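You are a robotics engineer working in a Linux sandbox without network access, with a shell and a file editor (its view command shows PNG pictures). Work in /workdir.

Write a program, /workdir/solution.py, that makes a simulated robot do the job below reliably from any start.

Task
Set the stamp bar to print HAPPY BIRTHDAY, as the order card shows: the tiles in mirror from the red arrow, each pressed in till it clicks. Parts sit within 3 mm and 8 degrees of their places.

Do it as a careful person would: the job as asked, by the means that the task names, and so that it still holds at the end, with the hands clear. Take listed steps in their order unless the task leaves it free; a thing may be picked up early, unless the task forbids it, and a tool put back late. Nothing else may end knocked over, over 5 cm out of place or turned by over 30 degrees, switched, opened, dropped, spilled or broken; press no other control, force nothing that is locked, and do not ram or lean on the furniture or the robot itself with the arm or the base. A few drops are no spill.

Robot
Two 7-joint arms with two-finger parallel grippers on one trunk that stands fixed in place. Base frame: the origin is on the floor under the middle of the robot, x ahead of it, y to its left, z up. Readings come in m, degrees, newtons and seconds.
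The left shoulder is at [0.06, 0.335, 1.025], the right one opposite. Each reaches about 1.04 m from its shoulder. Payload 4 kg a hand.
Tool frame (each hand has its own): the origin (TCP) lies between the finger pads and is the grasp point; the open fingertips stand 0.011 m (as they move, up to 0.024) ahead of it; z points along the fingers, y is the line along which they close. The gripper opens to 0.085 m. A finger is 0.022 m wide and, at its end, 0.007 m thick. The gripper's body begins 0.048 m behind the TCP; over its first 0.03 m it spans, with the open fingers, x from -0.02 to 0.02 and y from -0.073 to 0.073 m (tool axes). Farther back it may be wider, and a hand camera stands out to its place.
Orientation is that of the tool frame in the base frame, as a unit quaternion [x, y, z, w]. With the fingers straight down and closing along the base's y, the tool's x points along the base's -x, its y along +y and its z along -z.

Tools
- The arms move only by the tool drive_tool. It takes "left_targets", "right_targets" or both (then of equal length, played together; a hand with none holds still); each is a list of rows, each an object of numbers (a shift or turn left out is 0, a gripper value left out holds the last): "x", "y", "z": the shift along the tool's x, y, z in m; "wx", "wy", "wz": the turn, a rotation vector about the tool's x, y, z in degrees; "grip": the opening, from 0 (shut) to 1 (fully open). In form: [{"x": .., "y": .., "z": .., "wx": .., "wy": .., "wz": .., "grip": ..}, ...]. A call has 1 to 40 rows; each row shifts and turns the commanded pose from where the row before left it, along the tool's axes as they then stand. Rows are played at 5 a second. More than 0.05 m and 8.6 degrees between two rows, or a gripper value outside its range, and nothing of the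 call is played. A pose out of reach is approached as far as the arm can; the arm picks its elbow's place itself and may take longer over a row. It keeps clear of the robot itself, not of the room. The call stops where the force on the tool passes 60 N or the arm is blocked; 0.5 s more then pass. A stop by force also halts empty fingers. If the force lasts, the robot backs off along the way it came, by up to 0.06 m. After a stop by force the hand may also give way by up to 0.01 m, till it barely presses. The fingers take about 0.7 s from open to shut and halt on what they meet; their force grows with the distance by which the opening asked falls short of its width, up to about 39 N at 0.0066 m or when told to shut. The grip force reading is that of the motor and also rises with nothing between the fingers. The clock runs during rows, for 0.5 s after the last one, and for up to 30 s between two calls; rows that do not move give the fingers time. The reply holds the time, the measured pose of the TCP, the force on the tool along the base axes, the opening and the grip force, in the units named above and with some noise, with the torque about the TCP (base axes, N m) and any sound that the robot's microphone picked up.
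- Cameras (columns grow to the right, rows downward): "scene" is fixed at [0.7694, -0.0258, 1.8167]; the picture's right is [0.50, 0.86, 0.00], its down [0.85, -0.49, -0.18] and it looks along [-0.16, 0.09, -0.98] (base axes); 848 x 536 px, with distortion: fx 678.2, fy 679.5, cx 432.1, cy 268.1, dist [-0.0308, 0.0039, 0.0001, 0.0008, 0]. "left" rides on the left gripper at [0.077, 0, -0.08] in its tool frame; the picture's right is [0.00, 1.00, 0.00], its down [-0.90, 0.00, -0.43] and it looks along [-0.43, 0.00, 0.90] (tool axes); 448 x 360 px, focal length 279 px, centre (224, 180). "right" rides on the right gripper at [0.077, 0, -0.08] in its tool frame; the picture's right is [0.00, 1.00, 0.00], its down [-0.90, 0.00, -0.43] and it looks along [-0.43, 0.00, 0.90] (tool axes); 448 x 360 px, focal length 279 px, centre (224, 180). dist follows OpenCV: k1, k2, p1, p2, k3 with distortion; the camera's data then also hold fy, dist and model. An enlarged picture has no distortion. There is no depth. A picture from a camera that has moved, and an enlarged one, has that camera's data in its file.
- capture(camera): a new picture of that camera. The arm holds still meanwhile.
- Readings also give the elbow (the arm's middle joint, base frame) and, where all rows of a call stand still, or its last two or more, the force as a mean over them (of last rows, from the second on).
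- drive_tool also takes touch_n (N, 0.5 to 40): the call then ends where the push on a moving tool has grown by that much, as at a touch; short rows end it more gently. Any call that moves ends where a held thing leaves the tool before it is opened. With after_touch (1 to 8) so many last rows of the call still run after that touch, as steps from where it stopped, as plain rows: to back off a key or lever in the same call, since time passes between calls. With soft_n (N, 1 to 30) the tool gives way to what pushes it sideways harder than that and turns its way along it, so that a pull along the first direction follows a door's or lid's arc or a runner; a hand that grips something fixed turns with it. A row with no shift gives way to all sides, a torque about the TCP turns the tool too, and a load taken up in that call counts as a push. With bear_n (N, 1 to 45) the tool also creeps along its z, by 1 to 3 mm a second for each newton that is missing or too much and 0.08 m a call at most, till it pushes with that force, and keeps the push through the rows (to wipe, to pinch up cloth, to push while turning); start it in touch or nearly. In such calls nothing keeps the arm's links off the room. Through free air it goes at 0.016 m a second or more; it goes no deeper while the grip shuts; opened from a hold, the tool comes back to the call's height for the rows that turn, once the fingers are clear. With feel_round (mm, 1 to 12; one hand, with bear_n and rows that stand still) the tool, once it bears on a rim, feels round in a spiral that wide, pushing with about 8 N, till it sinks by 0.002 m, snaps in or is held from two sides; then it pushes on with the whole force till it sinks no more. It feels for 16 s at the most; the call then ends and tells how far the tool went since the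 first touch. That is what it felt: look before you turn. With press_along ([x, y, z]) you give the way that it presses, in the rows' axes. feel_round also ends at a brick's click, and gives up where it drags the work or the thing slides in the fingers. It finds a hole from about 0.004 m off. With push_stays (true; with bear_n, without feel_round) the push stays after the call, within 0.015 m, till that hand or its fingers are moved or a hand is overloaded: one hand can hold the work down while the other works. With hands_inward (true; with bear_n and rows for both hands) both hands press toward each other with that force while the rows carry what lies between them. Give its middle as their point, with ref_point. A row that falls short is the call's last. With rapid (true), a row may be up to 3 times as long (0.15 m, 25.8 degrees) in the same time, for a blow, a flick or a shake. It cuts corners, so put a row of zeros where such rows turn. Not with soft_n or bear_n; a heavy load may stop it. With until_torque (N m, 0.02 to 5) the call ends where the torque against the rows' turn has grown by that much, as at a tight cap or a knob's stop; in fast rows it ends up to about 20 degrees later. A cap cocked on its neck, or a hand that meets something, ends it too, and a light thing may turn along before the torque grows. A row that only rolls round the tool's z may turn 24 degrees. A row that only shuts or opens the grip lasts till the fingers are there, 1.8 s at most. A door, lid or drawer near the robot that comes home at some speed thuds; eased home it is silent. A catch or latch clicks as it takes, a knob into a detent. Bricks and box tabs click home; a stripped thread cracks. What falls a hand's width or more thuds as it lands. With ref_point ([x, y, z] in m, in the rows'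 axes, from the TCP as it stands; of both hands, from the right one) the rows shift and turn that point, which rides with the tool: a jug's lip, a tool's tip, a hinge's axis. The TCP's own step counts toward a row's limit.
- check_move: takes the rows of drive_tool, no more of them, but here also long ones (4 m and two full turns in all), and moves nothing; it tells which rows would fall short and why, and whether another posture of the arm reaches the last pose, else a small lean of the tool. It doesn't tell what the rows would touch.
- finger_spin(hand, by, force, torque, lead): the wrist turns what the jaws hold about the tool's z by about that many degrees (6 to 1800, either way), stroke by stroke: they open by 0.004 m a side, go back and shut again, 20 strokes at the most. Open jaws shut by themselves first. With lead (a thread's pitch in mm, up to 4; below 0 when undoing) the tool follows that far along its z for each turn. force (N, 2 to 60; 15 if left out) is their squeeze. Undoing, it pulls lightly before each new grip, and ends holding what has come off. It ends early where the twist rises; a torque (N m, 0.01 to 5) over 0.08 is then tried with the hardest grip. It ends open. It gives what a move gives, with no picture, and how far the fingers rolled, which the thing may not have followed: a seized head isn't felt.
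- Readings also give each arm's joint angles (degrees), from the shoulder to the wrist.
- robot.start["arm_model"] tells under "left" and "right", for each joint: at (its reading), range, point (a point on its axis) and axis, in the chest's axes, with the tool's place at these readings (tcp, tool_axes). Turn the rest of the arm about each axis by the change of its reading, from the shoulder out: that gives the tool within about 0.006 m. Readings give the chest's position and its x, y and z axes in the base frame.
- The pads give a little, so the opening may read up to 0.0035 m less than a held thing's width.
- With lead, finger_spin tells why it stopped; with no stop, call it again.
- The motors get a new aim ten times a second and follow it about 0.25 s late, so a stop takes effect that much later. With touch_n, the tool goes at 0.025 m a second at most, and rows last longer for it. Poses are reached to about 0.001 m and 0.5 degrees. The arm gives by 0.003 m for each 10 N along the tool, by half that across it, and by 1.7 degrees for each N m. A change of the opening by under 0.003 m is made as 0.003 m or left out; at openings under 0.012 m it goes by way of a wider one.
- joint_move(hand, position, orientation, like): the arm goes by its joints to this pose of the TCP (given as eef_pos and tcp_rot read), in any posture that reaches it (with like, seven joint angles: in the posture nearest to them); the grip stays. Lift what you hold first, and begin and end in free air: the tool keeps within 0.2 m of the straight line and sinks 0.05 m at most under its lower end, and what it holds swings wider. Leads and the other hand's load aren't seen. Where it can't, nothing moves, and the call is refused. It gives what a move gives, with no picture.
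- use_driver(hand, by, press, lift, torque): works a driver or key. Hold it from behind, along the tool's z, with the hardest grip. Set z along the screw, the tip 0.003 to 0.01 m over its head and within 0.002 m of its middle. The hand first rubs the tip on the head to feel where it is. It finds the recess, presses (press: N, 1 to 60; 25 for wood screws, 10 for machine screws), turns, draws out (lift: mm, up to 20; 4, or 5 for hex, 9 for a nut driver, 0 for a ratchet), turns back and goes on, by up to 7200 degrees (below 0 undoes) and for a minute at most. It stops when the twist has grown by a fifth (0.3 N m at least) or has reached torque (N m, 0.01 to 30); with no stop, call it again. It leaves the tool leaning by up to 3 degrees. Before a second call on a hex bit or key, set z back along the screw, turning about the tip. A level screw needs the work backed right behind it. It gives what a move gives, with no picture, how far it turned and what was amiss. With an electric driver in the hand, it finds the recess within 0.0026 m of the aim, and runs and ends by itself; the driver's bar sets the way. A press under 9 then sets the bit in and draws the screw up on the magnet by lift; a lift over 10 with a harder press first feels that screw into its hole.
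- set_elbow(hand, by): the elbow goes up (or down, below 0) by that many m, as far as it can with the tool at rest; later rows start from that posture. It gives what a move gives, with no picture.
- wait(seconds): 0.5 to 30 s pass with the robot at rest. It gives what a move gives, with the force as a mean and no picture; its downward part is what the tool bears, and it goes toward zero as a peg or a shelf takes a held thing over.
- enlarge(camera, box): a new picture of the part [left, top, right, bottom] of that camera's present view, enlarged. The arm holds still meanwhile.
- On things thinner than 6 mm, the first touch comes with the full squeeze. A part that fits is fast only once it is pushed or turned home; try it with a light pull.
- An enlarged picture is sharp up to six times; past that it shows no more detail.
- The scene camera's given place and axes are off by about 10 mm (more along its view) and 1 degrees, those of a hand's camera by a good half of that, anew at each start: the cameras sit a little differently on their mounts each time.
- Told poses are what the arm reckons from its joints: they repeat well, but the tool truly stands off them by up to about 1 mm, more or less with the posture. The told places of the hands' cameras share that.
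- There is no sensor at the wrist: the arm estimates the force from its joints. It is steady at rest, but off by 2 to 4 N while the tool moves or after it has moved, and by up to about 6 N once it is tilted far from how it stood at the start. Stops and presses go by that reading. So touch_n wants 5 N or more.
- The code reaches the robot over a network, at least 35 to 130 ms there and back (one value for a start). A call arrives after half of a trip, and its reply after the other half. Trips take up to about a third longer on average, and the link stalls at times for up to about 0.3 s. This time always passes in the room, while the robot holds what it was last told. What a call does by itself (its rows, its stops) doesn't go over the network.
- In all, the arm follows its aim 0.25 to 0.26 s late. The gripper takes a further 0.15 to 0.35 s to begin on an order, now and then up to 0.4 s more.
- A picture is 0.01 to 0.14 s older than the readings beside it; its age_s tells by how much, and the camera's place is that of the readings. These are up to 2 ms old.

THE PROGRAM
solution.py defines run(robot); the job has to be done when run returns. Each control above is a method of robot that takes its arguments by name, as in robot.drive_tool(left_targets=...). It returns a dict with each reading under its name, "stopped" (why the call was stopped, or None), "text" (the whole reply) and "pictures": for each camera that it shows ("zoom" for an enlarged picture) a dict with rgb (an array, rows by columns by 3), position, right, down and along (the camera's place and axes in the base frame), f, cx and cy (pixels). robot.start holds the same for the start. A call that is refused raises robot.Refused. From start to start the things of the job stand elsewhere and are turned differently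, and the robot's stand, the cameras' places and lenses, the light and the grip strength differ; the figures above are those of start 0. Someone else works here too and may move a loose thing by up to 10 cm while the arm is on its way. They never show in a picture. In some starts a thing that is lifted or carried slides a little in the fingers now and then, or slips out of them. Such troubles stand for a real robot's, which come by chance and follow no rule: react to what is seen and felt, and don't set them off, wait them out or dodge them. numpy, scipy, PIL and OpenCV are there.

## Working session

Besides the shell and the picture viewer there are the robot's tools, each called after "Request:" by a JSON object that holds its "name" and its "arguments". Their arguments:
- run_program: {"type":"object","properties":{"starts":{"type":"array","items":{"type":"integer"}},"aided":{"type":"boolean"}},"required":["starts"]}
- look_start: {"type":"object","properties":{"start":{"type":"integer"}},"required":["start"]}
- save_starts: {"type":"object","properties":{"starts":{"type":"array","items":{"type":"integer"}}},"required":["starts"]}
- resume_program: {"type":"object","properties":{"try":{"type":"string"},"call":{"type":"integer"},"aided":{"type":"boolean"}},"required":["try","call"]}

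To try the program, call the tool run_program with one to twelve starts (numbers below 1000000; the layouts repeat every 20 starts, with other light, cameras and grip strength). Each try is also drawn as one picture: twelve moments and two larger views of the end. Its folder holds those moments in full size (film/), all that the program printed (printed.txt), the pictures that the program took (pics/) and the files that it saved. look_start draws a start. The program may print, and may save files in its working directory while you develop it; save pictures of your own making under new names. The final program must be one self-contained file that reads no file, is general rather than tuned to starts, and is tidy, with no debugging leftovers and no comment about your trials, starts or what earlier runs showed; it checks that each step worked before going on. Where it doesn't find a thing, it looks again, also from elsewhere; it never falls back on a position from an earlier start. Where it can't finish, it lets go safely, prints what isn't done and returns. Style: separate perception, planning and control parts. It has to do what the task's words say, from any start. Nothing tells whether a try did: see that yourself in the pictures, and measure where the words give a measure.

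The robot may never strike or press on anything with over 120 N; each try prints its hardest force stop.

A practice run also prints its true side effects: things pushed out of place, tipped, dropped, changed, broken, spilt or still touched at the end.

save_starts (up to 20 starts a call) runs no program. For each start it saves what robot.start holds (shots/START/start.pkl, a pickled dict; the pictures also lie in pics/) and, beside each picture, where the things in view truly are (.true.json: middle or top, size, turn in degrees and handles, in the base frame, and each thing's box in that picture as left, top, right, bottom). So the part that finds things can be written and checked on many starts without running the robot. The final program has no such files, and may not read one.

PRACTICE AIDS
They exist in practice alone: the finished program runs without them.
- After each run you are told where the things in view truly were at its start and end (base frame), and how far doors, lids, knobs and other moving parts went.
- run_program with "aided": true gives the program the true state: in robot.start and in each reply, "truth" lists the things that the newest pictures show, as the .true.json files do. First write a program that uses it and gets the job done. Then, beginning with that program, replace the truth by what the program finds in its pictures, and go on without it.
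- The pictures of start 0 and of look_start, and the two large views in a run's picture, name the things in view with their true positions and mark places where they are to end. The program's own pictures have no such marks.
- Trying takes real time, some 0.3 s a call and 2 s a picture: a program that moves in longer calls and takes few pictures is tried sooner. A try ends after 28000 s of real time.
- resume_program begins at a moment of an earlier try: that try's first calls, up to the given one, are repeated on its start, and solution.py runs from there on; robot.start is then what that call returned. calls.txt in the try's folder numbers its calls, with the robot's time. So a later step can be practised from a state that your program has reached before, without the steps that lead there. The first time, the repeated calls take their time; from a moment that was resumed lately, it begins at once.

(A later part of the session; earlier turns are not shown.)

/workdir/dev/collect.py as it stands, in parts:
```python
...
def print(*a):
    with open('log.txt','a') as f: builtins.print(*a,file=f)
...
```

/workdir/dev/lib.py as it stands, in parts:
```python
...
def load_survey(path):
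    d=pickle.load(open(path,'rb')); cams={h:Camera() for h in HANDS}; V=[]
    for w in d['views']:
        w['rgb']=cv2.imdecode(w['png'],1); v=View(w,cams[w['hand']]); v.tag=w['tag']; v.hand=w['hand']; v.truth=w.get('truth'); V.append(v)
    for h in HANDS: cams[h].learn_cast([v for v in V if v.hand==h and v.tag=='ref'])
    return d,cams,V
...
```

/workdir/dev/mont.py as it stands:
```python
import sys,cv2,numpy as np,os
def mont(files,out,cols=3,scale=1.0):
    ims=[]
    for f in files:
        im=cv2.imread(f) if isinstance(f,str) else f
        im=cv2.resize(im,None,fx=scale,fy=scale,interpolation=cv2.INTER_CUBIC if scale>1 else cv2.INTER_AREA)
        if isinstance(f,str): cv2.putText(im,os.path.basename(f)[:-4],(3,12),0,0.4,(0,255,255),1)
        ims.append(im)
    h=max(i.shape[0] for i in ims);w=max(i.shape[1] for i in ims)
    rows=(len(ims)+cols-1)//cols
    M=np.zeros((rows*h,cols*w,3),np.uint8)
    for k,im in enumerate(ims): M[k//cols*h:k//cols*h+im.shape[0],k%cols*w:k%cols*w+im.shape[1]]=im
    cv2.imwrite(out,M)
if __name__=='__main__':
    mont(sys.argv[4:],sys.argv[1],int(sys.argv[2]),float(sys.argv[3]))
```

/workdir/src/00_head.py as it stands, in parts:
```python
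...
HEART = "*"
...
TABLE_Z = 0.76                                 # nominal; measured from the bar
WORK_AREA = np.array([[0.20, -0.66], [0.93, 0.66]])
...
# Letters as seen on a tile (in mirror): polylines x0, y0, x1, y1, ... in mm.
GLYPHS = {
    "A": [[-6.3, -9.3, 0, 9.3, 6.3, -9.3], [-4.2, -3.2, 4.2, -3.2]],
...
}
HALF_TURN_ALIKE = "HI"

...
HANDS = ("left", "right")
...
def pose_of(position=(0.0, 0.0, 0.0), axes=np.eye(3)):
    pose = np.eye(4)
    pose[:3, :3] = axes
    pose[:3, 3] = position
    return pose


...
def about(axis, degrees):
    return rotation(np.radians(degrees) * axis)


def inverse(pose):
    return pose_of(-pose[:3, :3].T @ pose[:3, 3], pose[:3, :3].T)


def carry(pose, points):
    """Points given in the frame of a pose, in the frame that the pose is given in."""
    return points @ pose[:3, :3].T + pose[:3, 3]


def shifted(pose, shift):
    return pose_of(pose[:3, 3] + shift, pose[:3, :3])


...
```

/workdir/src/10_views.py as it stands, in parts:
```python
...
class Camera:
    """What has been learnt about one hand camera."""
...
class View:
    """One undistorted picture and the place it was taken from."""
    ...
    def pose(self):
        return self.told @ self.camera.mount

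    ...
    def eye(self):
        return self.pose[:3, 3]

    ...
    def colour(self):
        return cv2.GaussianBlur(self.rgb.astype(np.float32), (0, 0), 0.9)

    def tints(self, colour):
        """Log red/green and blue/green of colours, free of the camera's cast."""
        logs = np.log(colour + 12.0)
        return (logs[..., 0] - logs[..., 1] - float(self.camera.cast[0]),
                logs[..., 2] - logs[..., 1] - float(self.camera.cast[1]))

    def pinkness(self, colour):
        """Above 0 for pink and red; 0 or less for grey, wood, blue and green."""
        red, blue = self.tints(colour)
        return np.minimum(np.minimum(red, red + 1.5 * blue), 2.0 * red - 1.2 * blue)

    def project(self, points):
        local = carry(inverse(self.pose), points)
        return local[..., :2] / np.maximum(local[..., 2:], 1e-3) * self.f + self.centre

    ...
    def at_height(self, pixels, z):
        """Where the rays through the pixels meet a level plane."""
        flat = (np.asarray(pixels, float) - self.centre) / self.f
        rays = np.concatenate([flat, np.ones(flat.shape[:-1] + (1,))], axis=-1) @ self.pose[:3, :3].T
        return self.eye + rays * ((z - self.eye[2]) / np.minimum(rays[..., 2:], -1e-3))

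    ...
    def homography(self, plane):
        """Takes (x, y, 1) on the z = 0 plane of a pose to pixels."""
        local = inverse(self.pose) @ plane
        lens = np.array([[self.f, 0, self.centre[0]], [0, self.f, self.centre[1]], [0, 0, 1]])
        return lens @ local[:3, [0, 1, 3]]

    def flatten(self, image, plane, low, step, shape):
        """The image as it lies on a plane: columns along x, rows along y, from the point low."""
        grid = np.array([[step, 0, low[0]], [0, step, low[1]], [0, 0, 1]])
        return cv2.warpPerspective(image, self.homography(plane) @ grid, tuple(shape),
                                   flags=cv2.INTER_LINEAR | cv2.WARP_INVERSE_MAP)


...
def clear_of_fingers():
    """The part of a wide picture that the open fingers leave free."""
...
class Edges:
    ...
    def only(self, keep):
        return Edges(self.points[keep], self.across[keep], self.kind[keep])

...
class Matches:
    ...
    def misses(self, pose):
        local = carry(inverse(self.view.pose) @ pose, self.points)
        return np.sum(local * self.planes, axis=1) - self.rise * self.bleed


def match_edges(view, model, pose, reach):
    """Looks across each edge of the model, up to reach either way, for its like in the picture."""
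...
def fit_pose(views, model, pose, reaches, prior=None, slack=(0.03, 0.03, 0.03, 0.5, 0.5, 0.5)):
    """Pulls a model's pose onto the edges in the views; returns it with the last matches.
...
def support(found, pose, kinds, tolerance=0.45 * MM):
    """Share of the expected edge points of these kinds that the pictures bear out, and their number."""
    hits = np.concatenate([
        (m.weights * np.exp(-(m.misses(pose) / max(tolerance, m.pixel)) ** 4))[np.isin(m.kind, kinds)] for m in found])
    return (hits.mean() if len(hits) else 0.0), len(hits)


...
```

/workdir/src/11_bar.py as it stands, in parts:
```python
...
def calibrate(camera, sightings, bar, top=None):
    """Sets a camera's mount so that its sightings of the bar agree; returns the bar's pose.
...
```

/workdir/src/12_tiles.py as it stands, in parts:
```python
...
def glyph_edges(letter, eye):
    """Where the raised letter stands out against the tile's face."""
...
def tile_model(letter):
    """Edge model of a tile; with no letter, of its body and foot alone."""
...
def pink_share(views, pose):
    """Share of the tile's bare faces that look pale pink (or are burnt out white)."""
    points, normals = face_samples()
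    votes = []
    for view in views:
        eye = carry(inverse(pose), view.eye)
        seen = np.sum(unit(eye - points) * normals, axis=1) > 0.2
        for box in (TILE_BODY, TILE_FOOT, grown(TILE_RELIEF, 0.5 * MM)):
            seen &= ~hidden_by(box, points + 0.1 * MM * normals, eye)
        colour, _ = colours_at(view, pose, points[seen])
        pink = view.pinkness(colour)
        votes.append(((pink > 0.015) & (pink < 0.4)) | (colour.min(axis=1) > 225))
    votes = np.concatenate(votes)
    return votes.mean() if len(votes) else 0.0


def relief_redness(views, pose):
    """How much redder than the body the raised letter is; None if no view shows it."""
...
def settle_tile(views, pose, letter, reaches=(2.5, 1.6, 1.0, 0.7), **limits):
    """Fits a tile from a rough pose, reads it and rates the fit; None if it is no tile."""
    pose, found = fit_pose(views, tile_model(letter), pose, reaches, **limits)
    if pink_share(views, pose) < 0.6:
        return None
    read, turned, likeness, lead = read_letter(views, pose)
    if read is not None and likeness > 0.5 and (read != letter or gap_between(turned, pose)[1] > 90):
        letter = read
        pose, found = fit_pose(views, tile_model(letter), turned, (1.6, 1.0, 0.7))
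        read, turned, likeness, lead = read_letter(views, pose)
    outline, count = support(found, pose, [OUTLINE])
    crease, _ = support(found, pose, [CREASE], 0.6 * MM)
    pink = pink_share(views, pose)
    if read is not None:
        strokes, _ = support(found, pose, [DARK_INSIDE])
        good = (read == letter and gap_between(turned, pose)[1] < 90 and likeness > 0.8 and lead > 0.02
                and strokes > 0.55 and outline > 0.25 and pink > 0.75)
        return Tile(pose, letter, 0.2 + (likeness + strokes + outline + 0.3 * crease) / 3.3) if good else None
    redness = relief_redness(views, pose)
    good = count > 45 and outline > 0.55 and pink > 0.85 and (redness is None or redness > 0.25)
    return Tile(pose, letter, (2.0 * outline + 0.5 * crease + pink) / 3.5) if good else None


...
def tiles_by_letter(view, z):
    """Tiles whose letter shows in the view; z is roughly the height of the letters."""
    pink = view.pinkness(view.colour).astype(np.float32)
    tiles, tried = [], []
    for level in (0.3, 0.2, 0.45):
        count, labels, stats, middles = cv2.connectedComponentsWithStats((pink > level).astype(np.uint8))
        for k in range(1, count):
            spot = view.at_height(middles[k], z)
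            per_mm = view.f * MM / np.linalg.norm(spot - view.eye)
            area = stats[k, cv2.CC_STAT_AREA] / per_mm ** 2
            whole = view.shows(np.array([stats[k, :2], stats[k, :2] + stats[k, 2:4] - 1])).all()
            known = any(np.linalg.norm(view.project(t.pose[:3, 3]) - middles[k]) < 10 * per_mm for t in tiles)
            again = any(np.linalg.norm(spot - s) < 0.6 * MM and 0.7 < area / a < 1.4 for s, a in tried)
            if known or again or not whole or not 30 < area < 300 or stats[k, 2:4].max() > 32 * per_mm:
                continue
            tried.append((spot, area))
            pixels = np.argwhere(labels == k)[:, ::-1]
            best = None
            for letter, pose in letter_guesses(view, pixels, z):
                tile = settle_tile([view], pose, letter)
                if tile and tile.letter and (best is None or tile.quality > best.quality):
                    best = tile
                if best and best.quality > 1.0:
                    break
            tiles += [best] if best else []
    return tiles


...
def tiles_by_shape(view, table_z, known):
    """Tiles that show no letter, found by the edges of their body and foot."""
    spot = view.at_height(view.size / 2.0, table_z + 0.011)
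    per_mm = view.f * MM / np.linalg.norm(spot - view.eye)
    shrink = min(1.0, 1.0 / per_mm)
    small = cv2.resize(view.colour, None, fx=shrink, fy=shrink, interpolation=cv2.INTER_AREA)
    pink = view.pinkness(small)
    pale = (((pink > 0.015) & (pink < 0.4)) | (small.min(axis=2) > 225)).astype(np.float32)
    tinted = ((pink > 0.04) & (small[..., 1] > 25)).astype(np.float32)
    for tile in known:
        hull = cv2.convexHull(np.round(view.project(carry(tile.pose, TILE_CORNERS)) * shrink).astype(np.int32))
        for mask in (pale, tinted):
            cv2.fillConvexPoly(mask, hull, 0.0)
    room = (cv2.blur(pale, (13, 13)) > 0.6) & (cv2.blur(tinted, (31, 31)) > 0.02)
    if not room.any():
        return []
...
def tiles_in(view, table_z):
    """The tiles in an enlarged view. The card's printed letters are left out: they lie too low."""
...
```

View /workdir/dev/m_005_start3.png

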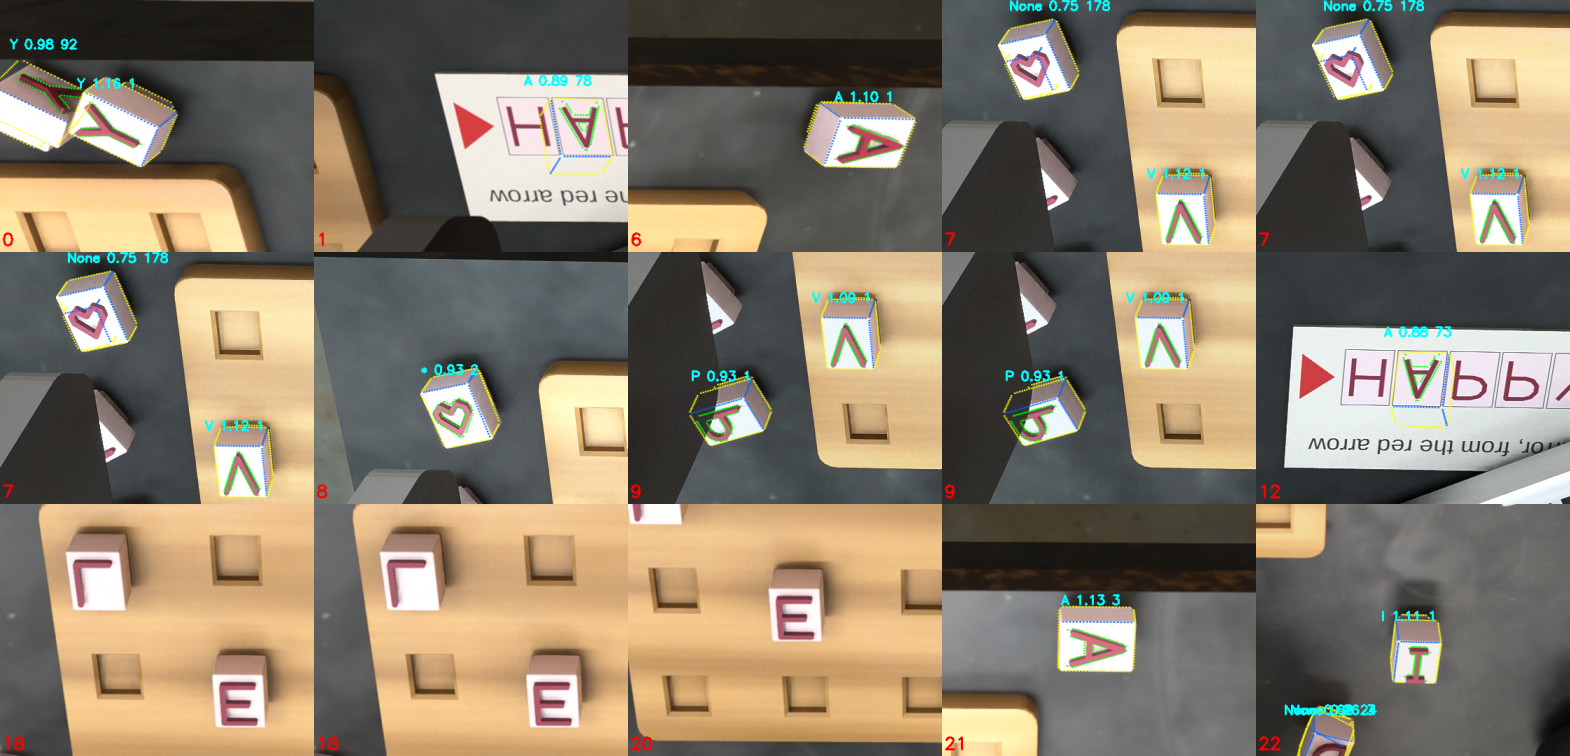

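View /workdir/dev/m_005_start17.png

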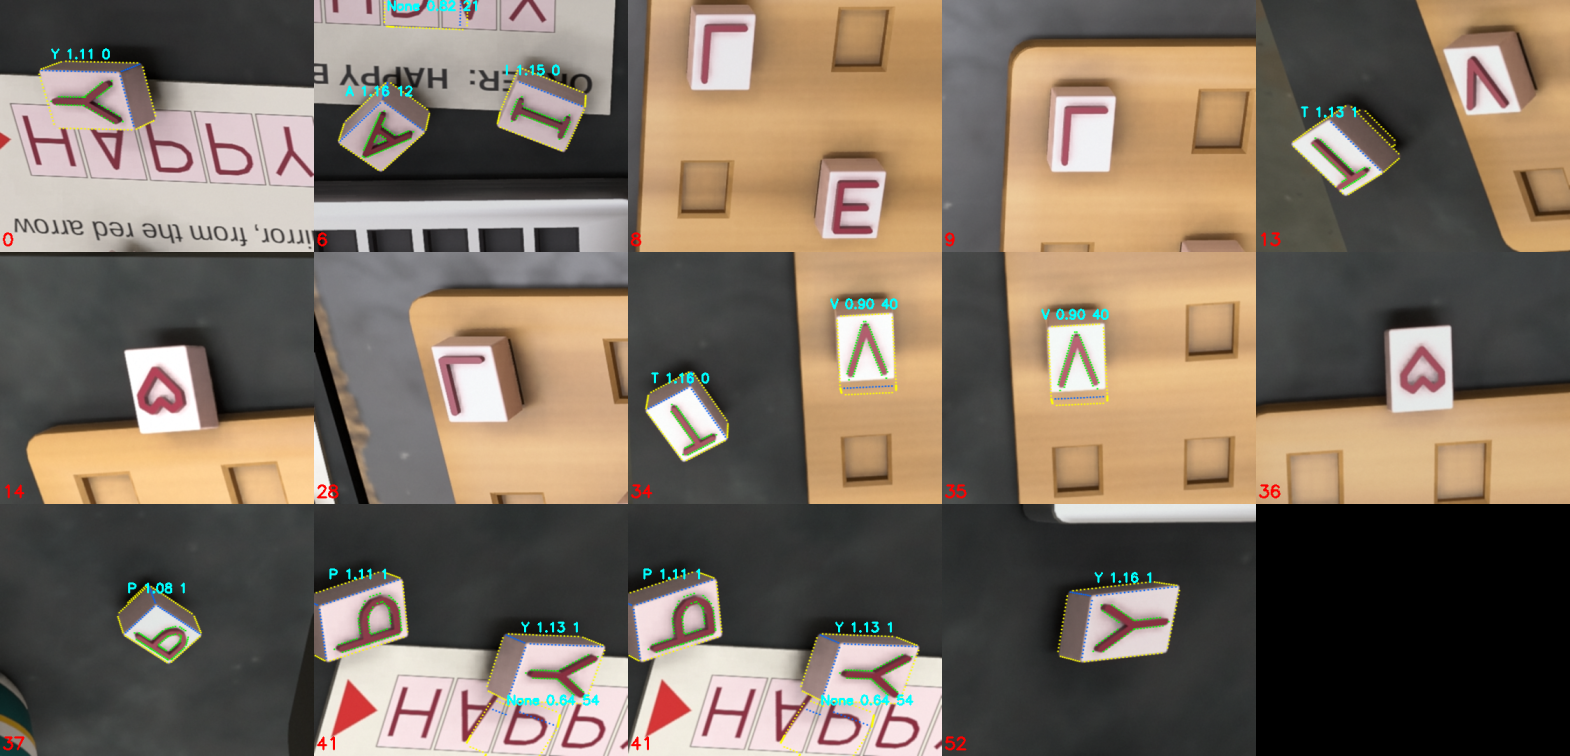

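```bash
cd /workdir
cat > dev/t_glyph.py <<'E'
exec(open('/workdir/dev/lib.py').read())
LV,T=pickle.load(open('dev/letters.pkl','rb'))
items=[]
for w in LV:
    k=w['tag'][1:]; x,y,a=T[k]; l=HEART if k=='heart' else k; v=View(w,Camera()); best=None
    for dx,dy in itertools.product(np.arange(-8,9,2.)*MM,repeat=2):
        p,f=fit_pose([v],tile_model(l),pose_of([x+dx,y+dy,.786 if k in 'ELMV' else .78],about(Z,a)),(2.5,1.6,1,.7),slack=(.03,.03,.01,.01,.01,.3))
        s=support(f,p,[0,1])[0]
        if best is None or s>best[0]: best=(s,p)
    items.append((l,v,best[1]))
def sd(lines,P):
    D=np.full(len(P),1e9)
    for n in lines:
        for a,b in zip(n,n[1:]):
            s=np.clip((P-a)@(b-a)/((b-a)@(b-a)),0,1); D=np.minimum(D,np.linalg.norm(P-a-s[:,None]*(b-a),axis=1))
    return D
ims=[]
for l,v,p in items:
  for it in range(4):
    p,_=fit_pose([v],lambda e:(lambda E:E.only(E.kind!=0))(tile_model(l)(e)),p,(1.,.7,.5),slack=(.03,.03,.03,.003,.003,.3))
    m=match_edges(v,lambda e:glyph_edges(l,e),p,(1.2 if it<2 else .6)*MM)
    pl=m.planes@(v.pose[:3,:3].T@p[:3,:3]); n2=pl[:,:2]; Q=(m.points[:,:2]-n2*(m.misses(p)/np.sum(n2**2,1))[:,None])*1000
    nodes={}; idx=[[nodes.setdefault(tuple(q),len(nodes)) for q in np.reshape(line,(-1,2))] for line in GLYPHS[l]]; N0=np.array(list(nodes))
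    def res(x): N=x[:-1].reshape(-1,2); return np.r_[(sd([N[i] for i in idx],Q)-x[-1])*m.weights,.15*(N-N0).ravel()]
    x=least_squares(res,np.r_[N0.ravel(),1.05],loss='soft_l1',f_scale=.1).x; N=x[:-1].reshape(-1,2)
    GLYPHS[l]=[[round(float(c),2) for c in N[i].ravel()] for i in idx]
    for fn in (glyph_field,glyph_outline): fn.cache_clear()
  print(l,round(x[-1],2),np.std(res(x)).round(2),[[round(c,1) for c in g] for g in GLYPHS[l]])
E
python3 dev/t_glyph.py
```

```text
H 1.1 0.04 [[-6.2, -9.2, -6.4, 9.2], [6.3, -9.2, 6.1, 9.2], [-6.3, 0.1, 6.3, -0.0]]
A 1.06 0.08 [[-6.3, -9.2, 0.1, 9.2, 6.2, -9.4], [-4.2, -3.6, 4.2, -3.3]]
B 1.21 0.09 [[6.3, 0.5, -1.8, 0.2, -4.8, 4.7, -3.3, 7.9, 0.3, 9.2, 6.4, 9.1, 6.3, -9.3, -0.7, -9.3, -4.4, -7.8, -6.2, -3.6, -2.7, 0.5]]
I 1.2 0.02 [[-0.3, -9.2, -0.2, 9.3], [-3.6, 9.3, 3.2, 9.3], [-3.7, -9.2, 3.1, -9.2]]
D 1.13 0.11 [[6.2, -9.6, 6.3, 9.4, -1.7, 8.7, -4.9, 4.8, -5.9, 1.5, -6.2, -2.3, -4.0, -6.5, -1.0, -8.9, 6.2, -9.6]]
E 1.12 0.06 [[-6.2, 9.3, 6.3, 9.3, 6.3, -9.3, -6.1, -9.3], [6.4, 0.1, -3.6, 0.0]]
L 1.13 0.01 [[6.1, 9.3, 6.0, -8.9, -6.1, -8.9]]
* 1.18 0.04 [[0.0, -6.6, -6.1, 1.0, -6.0, 4.4, -3.4, 6.3, 0.0, 2.9, 3.4, 6.3, 6.0, 4.4, 6.2, 1.1, 0.0, -6.6]]
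T 1.16 0.03 [[-0.3, -9.2, -0.3, 9.2], [-6.5, 9.2, 5.9, 9.1]]
M 1.12 0.02 [[-6.3, -9.0, -6.2, 9.3, -0.0, -1.7, 6.2, 9.3, 6.2, -9.1]]
V 1.09 0.03 [[-6.2, 9.4, 0.0, -9.1, 6.2, 9.4]]
P 1.17 0.08 [[6.6, -9.1, 6.6, 9.1, -2.3, 9.1, -5.5, 6.0, -5.5, 2.5, -3.0, -0.5, 6.2, -1.4]]
Y 1.15 0.05 [[-6.0, 9.2, 0.1, 0.1, 6.3, 9.3], [0.1, 0.1, 0.2, -9.0]]
R 1.15 0.07 [[6.2, -9.3, 6.3, 9.0, -1.4, 9.0, -5.3, 7.0, -5.6, 3.1, -3.1, 0.2, 6.2, -0.4], [0.1, -0.2, -6.2, -9.3]]
```

```bash
cd /workdir; cat > dev/t.py <<'E'
s=open('/workdir/dev/t_glyph.py').read()
exec(s[:s.index('def sd')])
ims=[]
for l,v,p in items:
    if l not in 'BDPR*': continue
    p,_=fit_pose([v],lambda e:(lambda E:E.only(E.kind!=0))(tile_model(l)(e)),p,(1.,.7,.5),slack=(.03,.03,.03,.003,.003,.3))
    im=v.flatten(v.rgb[...,::-1].copy(),shifted(p,[0,0,.002]),[-.009,-.012],MM/18,(324,432))[::-1].copy()
    im=cv2.normalize(im,None,0,400,cv2.NORM_MINMAX)
    for x in range(-8,9,2):
        for y in range(-10,11,2): cv2.circle(im,(162+18*x,215-18*y),2 if x==0 or y==0 else 1,(0,255,0),-1)
    ims.append(im)
cv2.imwrite('dev/m.png',np.hstack(ims))
E
python3 dev/t.py
```

```text
(no output)
```

View /workdir/dev/m.png

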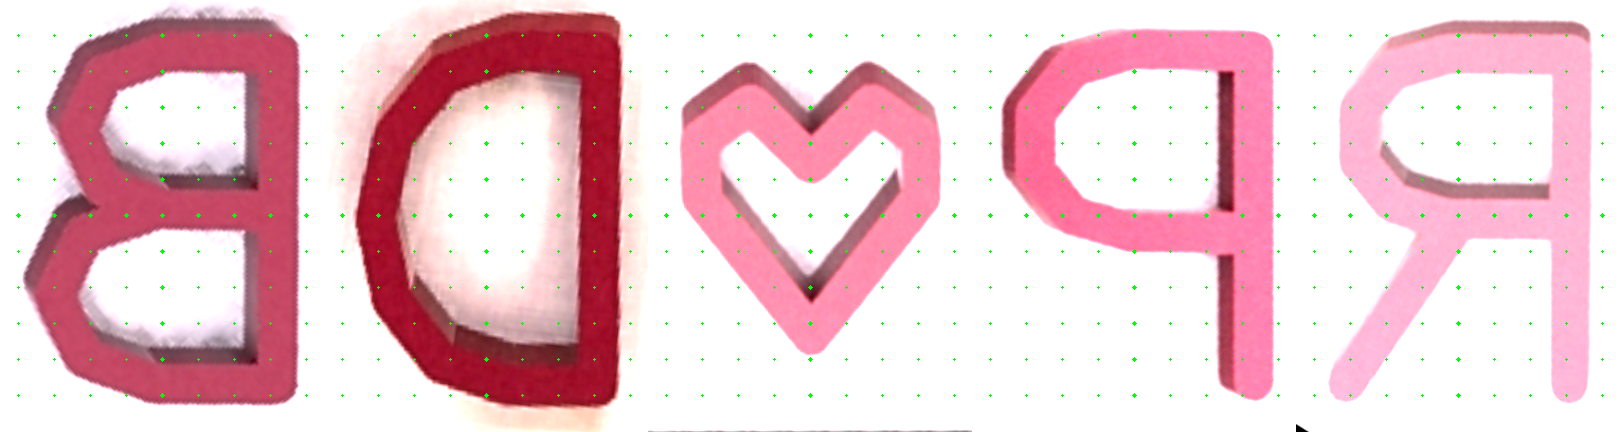

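```bash
cd /workdir; python3 - <<'E'
s=open('src/00_head.py').read()
a=s.index('GLYPHS = {');b=s.index('HALF_TURN_ALIKE')
s=s[:a]+'''STEM = [6.25, -9.2, 6.25, 9.2]
GLYPHS = {
    "A": [[-6.25, -9.2, 0, 9.2, 6.25, -9.2], [-4.2, -3.4, 4.2, -3.4]],
    "B": [STEM + [0.3, 9.2, -3.3, 7.8, -4.7, 4.8, -3.3, 1.7, 0.3, 0.4],
          [6.25, 0.4, -0.3, 0.4, -4.3, -1, -5.9, -4.4, -4.3, -7.8, -0.3, -9.2, 6.25, -9.2]],
    "D": [STEM + [1.2, 9.2, -2.3, 8, -5, 4.6, -6, 0, -5, -4.6, -2.3, -8, 1.2, -9.2, 6.25, -9.2]],
    "E": [[-6.25, -9.2] + STEM + [-6.25, 9.2], [6.25, 0, -3.7, 0]],
    "H": [STEM, [-6.25, -9.2, -6.25, 9.2], [-6.25, 0, 6.25, 0]],
    "I": [[0, -9.2, 0, 9.2], [-3.4, 9.2, 3.4, 9.2], [-3.4, -9.2, 3.4, -9.2]],
    "L": [[-6.25, -9.2] + STEM],
    "M": [STEM + [0, -1.8, -6.25, 9.2, -6.25, -9.2]],
    "P": [STEM + [0, 9.2, -3.6, 8.2, -5.7, 5.7, -5.7, 2.6, -3.6, 0.1, 0, -0.9, 6.25, -0.9]],
    "R": [STEM + [0, 9.2, -3.4, 8.2, -5.5, 5.9, -5.5, 3.1, -3.4, 0.8, 0, -0.2, 6.25, -0.2],
          [0, -0.2, -6.25, -9.2]],
    "T": [[0, -9.2, 0, 9.2], [-6.25, 9.2, 6.25, 9.2]],
    "V": [[-6.25, 9.2, 0, -9.2, 6.25, 9.2]],
    "Y": [[-6.25, 9.2, 0, 0, 6.25, 9.2], [0, 0, 0, -9.2]],
    HEART: [[0, -6.6, -6.1, 1, -6.1, 4.4, -3.4, 6.3, 0, 2.9, 3.4, 6.3, 6.1, 4.4, 6.1, 1, 0, -6.6]],
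}
'''+s[b:]
open('src/00_head.py','w').write(s)
s=open('src/10_views.py').read()
s=s.replace('''    def project(self, points):''','''    def pale_pink(self, colour):
        """Whether colours may be a tile's body: in any light, next to wood, or burnt out."""
        red, blue = self.tints(colour)
        return ((red > 0.015) & (red < 0.5) & (red + blue > 0.0) & (blue < red + 0.1)) | (colour.min(axis=-1) > 225)

    def project(self, points):''')
open('src/10_views.py','w').write(s)
s=open('src/12_tiles.py').read()
s=s.replace('''        pink = view.pinkness(colour)
        votes.append(((pink > 0.015) & (pink < 0.4)) | (colour.min(axis=1) > 225))
''','''        votes.append(view.pale_pink(colour))
''')
s=s.replace("pale = (((pink > 0.015) & (pink < 0.4)) | (small.min(axis=2) > 225)).astype(np.float32)","pale = view.pale_pink(small).astype(np.float32)")
s=s.replace('''    redness = relief_redness(views, pose)
    good = count > 45 and outline > 0.55 and pink > 0.85 and (redness is None or redness > 0.25)
''','''    redness = relief_redness(views, pose)
    good = count > 45 and outline > 0.55 and pink > 0.88 and (redness is None or redness > 0.25)
''')
s=s.replace('''                if best and best.quality > 1.0:''','''                if best and best.quality > 1.08:''')
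open('src/12_tiles.py','w').write(s)
E
cat > src/13_cloud.py <<'E'
# =============================================================================
# Perception: whatever else stands on the table
# =============================================================================

def stereo_points(view, partners):
    """Points on the edges in a wide view, in its camera's frame, by sweeping level planes.

    The partners are taken a few centimetres away, one sideways and one ahead.
    """
    def detail(v):
        grey = np.log(cv2.GaussianBlur(v.rgb.astype(np.float32).mean(axis=2), (0, 0), 0.7) + 20.0)
        return grey - cv2.GaussianBlur(grey, (0, 0), 2.5)

    free = clear_of_fingers().astype(np.float32)
    own, others = detail(view), [np.dstack([detail(p), free]) for p in partners]
    drop = 1.0 / np.linspace(1.0 / (view.eye[2] - TABLE_Z + 0.04), 1.0 / 0.11, 150)
    energy = cv2.blur(own * own, (5, 5))
    costs = np.empty((len(drop),) + own.shape, np.float32)
    for k, z in enumerate(view.eye[2] - drop):
        plane = pose_of([0.0, 0.0, z])
        back = np.linalg.inv(view.homography(plane))
        total = 0.0
        for partner, image in zip(partners, others):
            warped = cv2.warpPerspective(image, partner.homography(plane) @ back, tuple(view.size),
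                                         flags=cv2.INTER_LINEAR | cv2.WARP_INVERSE_MAP)
            cost = np.minimum(cv2.blur((warped[..., 0] - own) ** 2, (5, 5)) / (energy + 2e-4), 1.5)
            total = total + np.where(warped[..., 1] > 0.99, cost, 0.6)
        costs[k] = total / len(partners)
    rows, columns = np.nonzero((np.abs(own) > 0.03) & (energy > 0.03 ** 2) & (free > 0))
    curves = costs[:, rows, columns].T
    best = curves.argmin(axis=1)
    inner = np.clip(best, 1, len(drop) - 2)
    a, b, c = (curves[np.arange(len(best)), inner + k] for k in (-1, 0, 1))
    rival = np.where(np.abs(np.arange(len(drop)) - best[:, None]) > 4, curves, np.inf).min(axis=1)
    sure = (best == inner) & (b < 0.36) & (rival > 1.5 * b + 0.08)
    index = inner + 0.5 * (a - c) / np.maximum(a + c - 2.0 * b, 1e-6)
    heights = view.eye[2] - 1.0 / np.interp(index, np.arange(len(drop)), 1.0 / drop)
    points = view.at_height(np.column_stack([columns, rows])[sure], heights[sure, None])
    points = points[np.linalg.norm(points - view.eye, axis=1) < 0.75]
    return carry(inverse(view.pose), points)


def thinned(points, size):
    """One point, the mean, for each cube of that size."""
    _, which, count = np.unique(np.floor(points / size).astype(int), axis=0, return_inverse=True, return_counts=True)
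    return np.column_stack([np.bincount(which.ravel(), column) for column in points.T]) / count[:, None]


def merge_scans(scans, agreement):
    """The points of (view, points) scans that a scan from elsewhere bears out, or that lie thick."""
    clouds = []
    for view, points in scans:
        cloud = carry(view.pose, points)
        near = ((cloud[:, :2] > WORK_AREA[0] - 0.1) & (cloud[:, :2] < WORK_AREA[1] + 0.15)).all(axis=1)
        clouds.append(cloud[near])
    trees = [cKDTree(cloud) for cloud in clouds]
    kept = []
    for k, cloud in enumerate(clouds):
        votes = sum(np.isfinite(tree.query(cloud, k=[3], distance_upper_bound=agreement)[0][:, 0])
                    for j, tree in enumerate(trees) if j != k)
        dense = trees[k].query_ball_point(cloud, 0.008, return_length=True)
        kept.append(cloud[(dense >= 4) & ((votes >= 2) | ((votes >= 1) & (cloud[:, 2] > TABLE_Z + 0.06)))])
    return thinned(np.concatenate(kept), 0.004)


E
cat > dev/t_cloud.py <<'E'
exec(open('/workdir/dev/lib.py').read())
def topview(P,extra=()):
    im=np.zeros((480,800,3),np.uint8); P=P[np.argsort(P[:,2])]
    col=cv2.applyColorMap(np.clip(np.sqrt(np.maximum(P[:,2]-.758,0)/.28)*255,0,255).astype(np.uint8)[:,None],cv2.COLORMAP_JET)[:,0]
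    for p,c in zip(P,col): cv2.circle(im,(int(400-p[1]*560),int(470-(p[0]-.22)*560)),1,tuple(int(x) for x in c),-1)
    sd=np.zeros((180,800,3),np.uint8)
    for p,c in zip(P,col): cv2.circle(sd,(int(400-p[1]*560),int(170-(p[2]-.76)*560)),0,tuple(int(x) for x in c),-1)
    return np.vstack([im,sd])
if __name__=='__main__':
  ims=[]
  for f in sys.argv[1:]:
    d,cams,V=load_survey(f); bar,mo=pickle.load(open(f.replace('survey','cal'),'rb')); t=time.time()
    scans=[]
    for h in HANDS:
        W=[v for v in V if v.hand==h and v.tag in('side','ref','fore')]
        for i in range(0,len(W),3): scans.append((W[i+1],stereo_points(W[i+1],[W[i],W[i+2]])))
    print(time.time()-t,[len(p) for v,p in scans]); P0=merge_scans(scans,.012)
    for h in cams: cams[h].mount=mo[h]
    P=merge_scans(scans,.005); print(len(P0),len(P),time.time()-t); ims.append(topview(P))
  mont(ims,'dev/m.png',2,1)
E
python3 dev/t_cloud.py runs/005*/survey.pkl; python3 dev/t_tiles.py runs/005*/survey.pkl | sed 's/ y-*[0-9]*//g; s/ q/ /g' | cut -c1-170
```

```text
8.651957273483276 [30076, 16969, 15665, 19260, 29407, 20191, 32349, 16704, 17467, 14128, 31736, 24822]
44221 26228 13.002049207687378
8.46713376045227 [13907, 15694, 15765, 17304, 27804, 26271, 17439, 9111, 16244, 14185, 34017, 24353]
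51167 25960 12.118848323822021
runs/005_start17/survey.pkl 14.433838605880737 false ['6:None 0.82 21 [0.406 0.074 0.775]', '8:E 1.12 1 [0.449 0.264 0.778]', '10:E 1.12 1 [0.449 0.264 0.778]', '16:M 1.1
[0.411, 0.404] 0 11:H 1.15 d3.5 t1 | 31:H 1.16 d3.0 t1
[0.456, 0.053] 11 6:A 1.16 d4.5 t12 | 25:A 1.12 d2.9 t10
[0.614, -0.29] 0 15:P 1.08 d2.4 t2 | 37:P 1.12 d9.1 t1 | 50:P 1.18 d5.6 t1 | 58:P 1.17 d5.5 t1
[0.359, -0.209] 0 17:P 1.16 d4.7 t0 | 39:P 1.15 d6.4 t1 | 41:P 1.16 d9.2 t1
[0.377, -0.14] 0 0:Y 1.12 d5.9 t0 | 17:Y 1.13 d5.7 t0 | 20:Y 1.13 d1.9 t1 | 41:Y 1.13 d6.0 t1 | 42:Y 1.11 d4.3 t1 | 43:Y 1.12 d6.1 t1
[0.361, -0.351] 13 14:* 1.15 d4.7 t11 | 36:* 1.13 d0.2 t12
[0.359, 0.037] 90 4:None 0.95 d2.6 t90 | 5:None 0.95 d2.1 t90 | 23:None 0.96 d0.7 t90 | 24:None 0.97 d1.0 t90
[0.45, 0.113] 0 6:I 1.16 d2.5 t0 | 25:I 1.14 d5.4 t1 | 26:None 0.89 d3.5 t2 | 27:I 1.15 d5.0 t1
[0.452, -0.151] 18 2:R 1.08 d1.6 t16 | 19:R 1.14 d3.4 t17 | 40:R 1.14 d8.1 t18 | 42:R 1.14 d8.7 t18
[0.497, -0.446] 0 13:T 1.12 d2.6 t1 | 34:T 1.16 d5.4 t0 | 49:T 1.09 d1.3 t1
[0.428, -0.014] 0 3:H 1.12 d4.0 t1 | 22:H 1.10 d3.1 t0
[0.352, 0.413] 0 12:D 1.16 d4.4 t1 | 32:D 1.16 d2.1 t1
[0.621, 0.378] 0 30:A 1.14 d3.8 t1 | 44:A 1.16 d1.2 t1 | 56:A 1.14 d3.1 t1
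[0.564, -0.163] 0 1:Y 1.10 d4.5 t1 | 18:Y 1.14 d4.9 t1 | 52:Y 1.17 d7.9 t1 | 60:Y 1.10 d1.3 t4
[0.392, 0.213] 0 8:L 1.14 d0.7 t1 | 9:L 1.15 d0.8 t1 | 28:L 1.16 d2.9 t1
[0.461, -0.379] 0 13:V 1.14 d2.3 t1 | 34:V 1.16 d1.4 t2 | 35:V 1.16 d1.2 t2
runs/005_start3/survey.pkl 19.162497997283936 false ['1:A 0.89 78 [ 0.536 -0.038  0.773]', '7:V 1.13 1 [ 0.598 -0.256  0.779]', '8:None 0.67 85 [ 0.566 -0.323  0.789]', '
[0.666, 0.26] 90 3:M 0.90 d3.9 t91 | 17:None 0.94 d0.9 t90 | 33:None 0.96 d0.7 t89 | 34:None 0.95 d1.4 t89 | 58:R 0.88 d4.0 t90
[0.483, 0.462] 0 6:A 1.10 d7.4 t0 | 21:A 1.12 d10.6 t3
[0.834, -0.16] 0 68:P 1.13 d5.8 t2
[0.65, -0.316] 0 9:P 0.95 d5.5 t1 | 27:P 1.14 d3.3 t1 | 28:P 1.14 d3.3 t1 | 45:P 1.13 d4.1 t1 | 65:P 1.16 d4.0 t2
[0.486, -0.19] 90 0:Y 0.96 d3.4 t92 | 10:Y 1.11 d3.7 t90 | 30:None 0.92 d1.9 t90 | 49:None 0.97 d1.7 t89 | 66:None 0.98 d1.3 t90
[0.53, -0.311] 0 7:* 1.14 d2.7 t2 | 8:* 1.14 d2.3 t2 | 29:* 1.16 d2.4 t2 | 46:* 1.18 d6.4 t2 | 47:* 1.18 d6.2 t2 | 64:* 1.15 d5.0 t1
[0.632, 0.526] 0 23:B 1.09 d3.8 t0 | 40:B 1.13 d3.0 t1
[0.74, 0.484] 0 22:I 1.10 d4.6 t1 | 39:I 1.16 d2.0 t1 | 61:None 0.98 d2.2 t3 | 62:None 0.98 d2.3 t3
[0.711, -0.058] 0 11:R 1.12 d3.1 t1 | 13:R 1.12 d2.8 t1 | 53:R 1.11 d4.6 t0 | 71:R 1.16 d2.8 t1
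[0.589, -0.321] 0 7:MISS | 9:MISS | 27:T 1.15 d5.3 t1 | 29:T 1.14 d5.0 t1 | 44:T 1.18 d3.7 t1 | 63:T 1.16 d1.1 t1
[0.49, 0.322] 0 4:H 1.17 d2.8 t1 | 5:H 1.16 d2.6 t1 | 19:H 1.13 d2.6 t1 | 36:None 0.85 d2.1 t15
[0.805, 0.444] 0 22:None 0.96 d1.8 t3 | 38:D 1.15 d6.5 t1 | 61:MISS
[0.704, 0.228] 0 3:A 1.14 d3.8 t1 | 17:A 1.15 d3.6 t1 | 33:A 1.17 d4.0 t0 | 34:A 1.17 d4.9 t0 | 58:A 1.12 d7.6 t2
[0.489, -0.159] 0 0:Y 1.15 d5.9 t1 | 10:Y 1.17 d5.2 t1 | 30:Y 1.12 d4.7 t2 | 31:Y 1.15 d3.6 t3 | 49:Y 1.12 d6.7 t1 | 66:Y 1.10 d1.3 t1
[0.542, 0.313] 0 4:L 1.09 d4.5 t1 | 18:L 1.16 d4.5 t1 | 19:None 0.95 d4.1 t1 | 35:L 1.17 d2.7 t1 | 59:L 1.13 d1.7 t1
[0.6, 0.365] 0 18:E 1.11 d3.3 t1 | 20:E 1.12 d2.7 t1 | 37:E 1.14 d2.3 t0 | 60:E 1.06 d2.7 t3
[0.658, -0.153] 0 11:M 1.14 d1.3 t1 | 50:M 1.10 d3.8 t1 | 51:M 1.11 d2.0 t1 | 67:M 1.17 d1.0 t1
```

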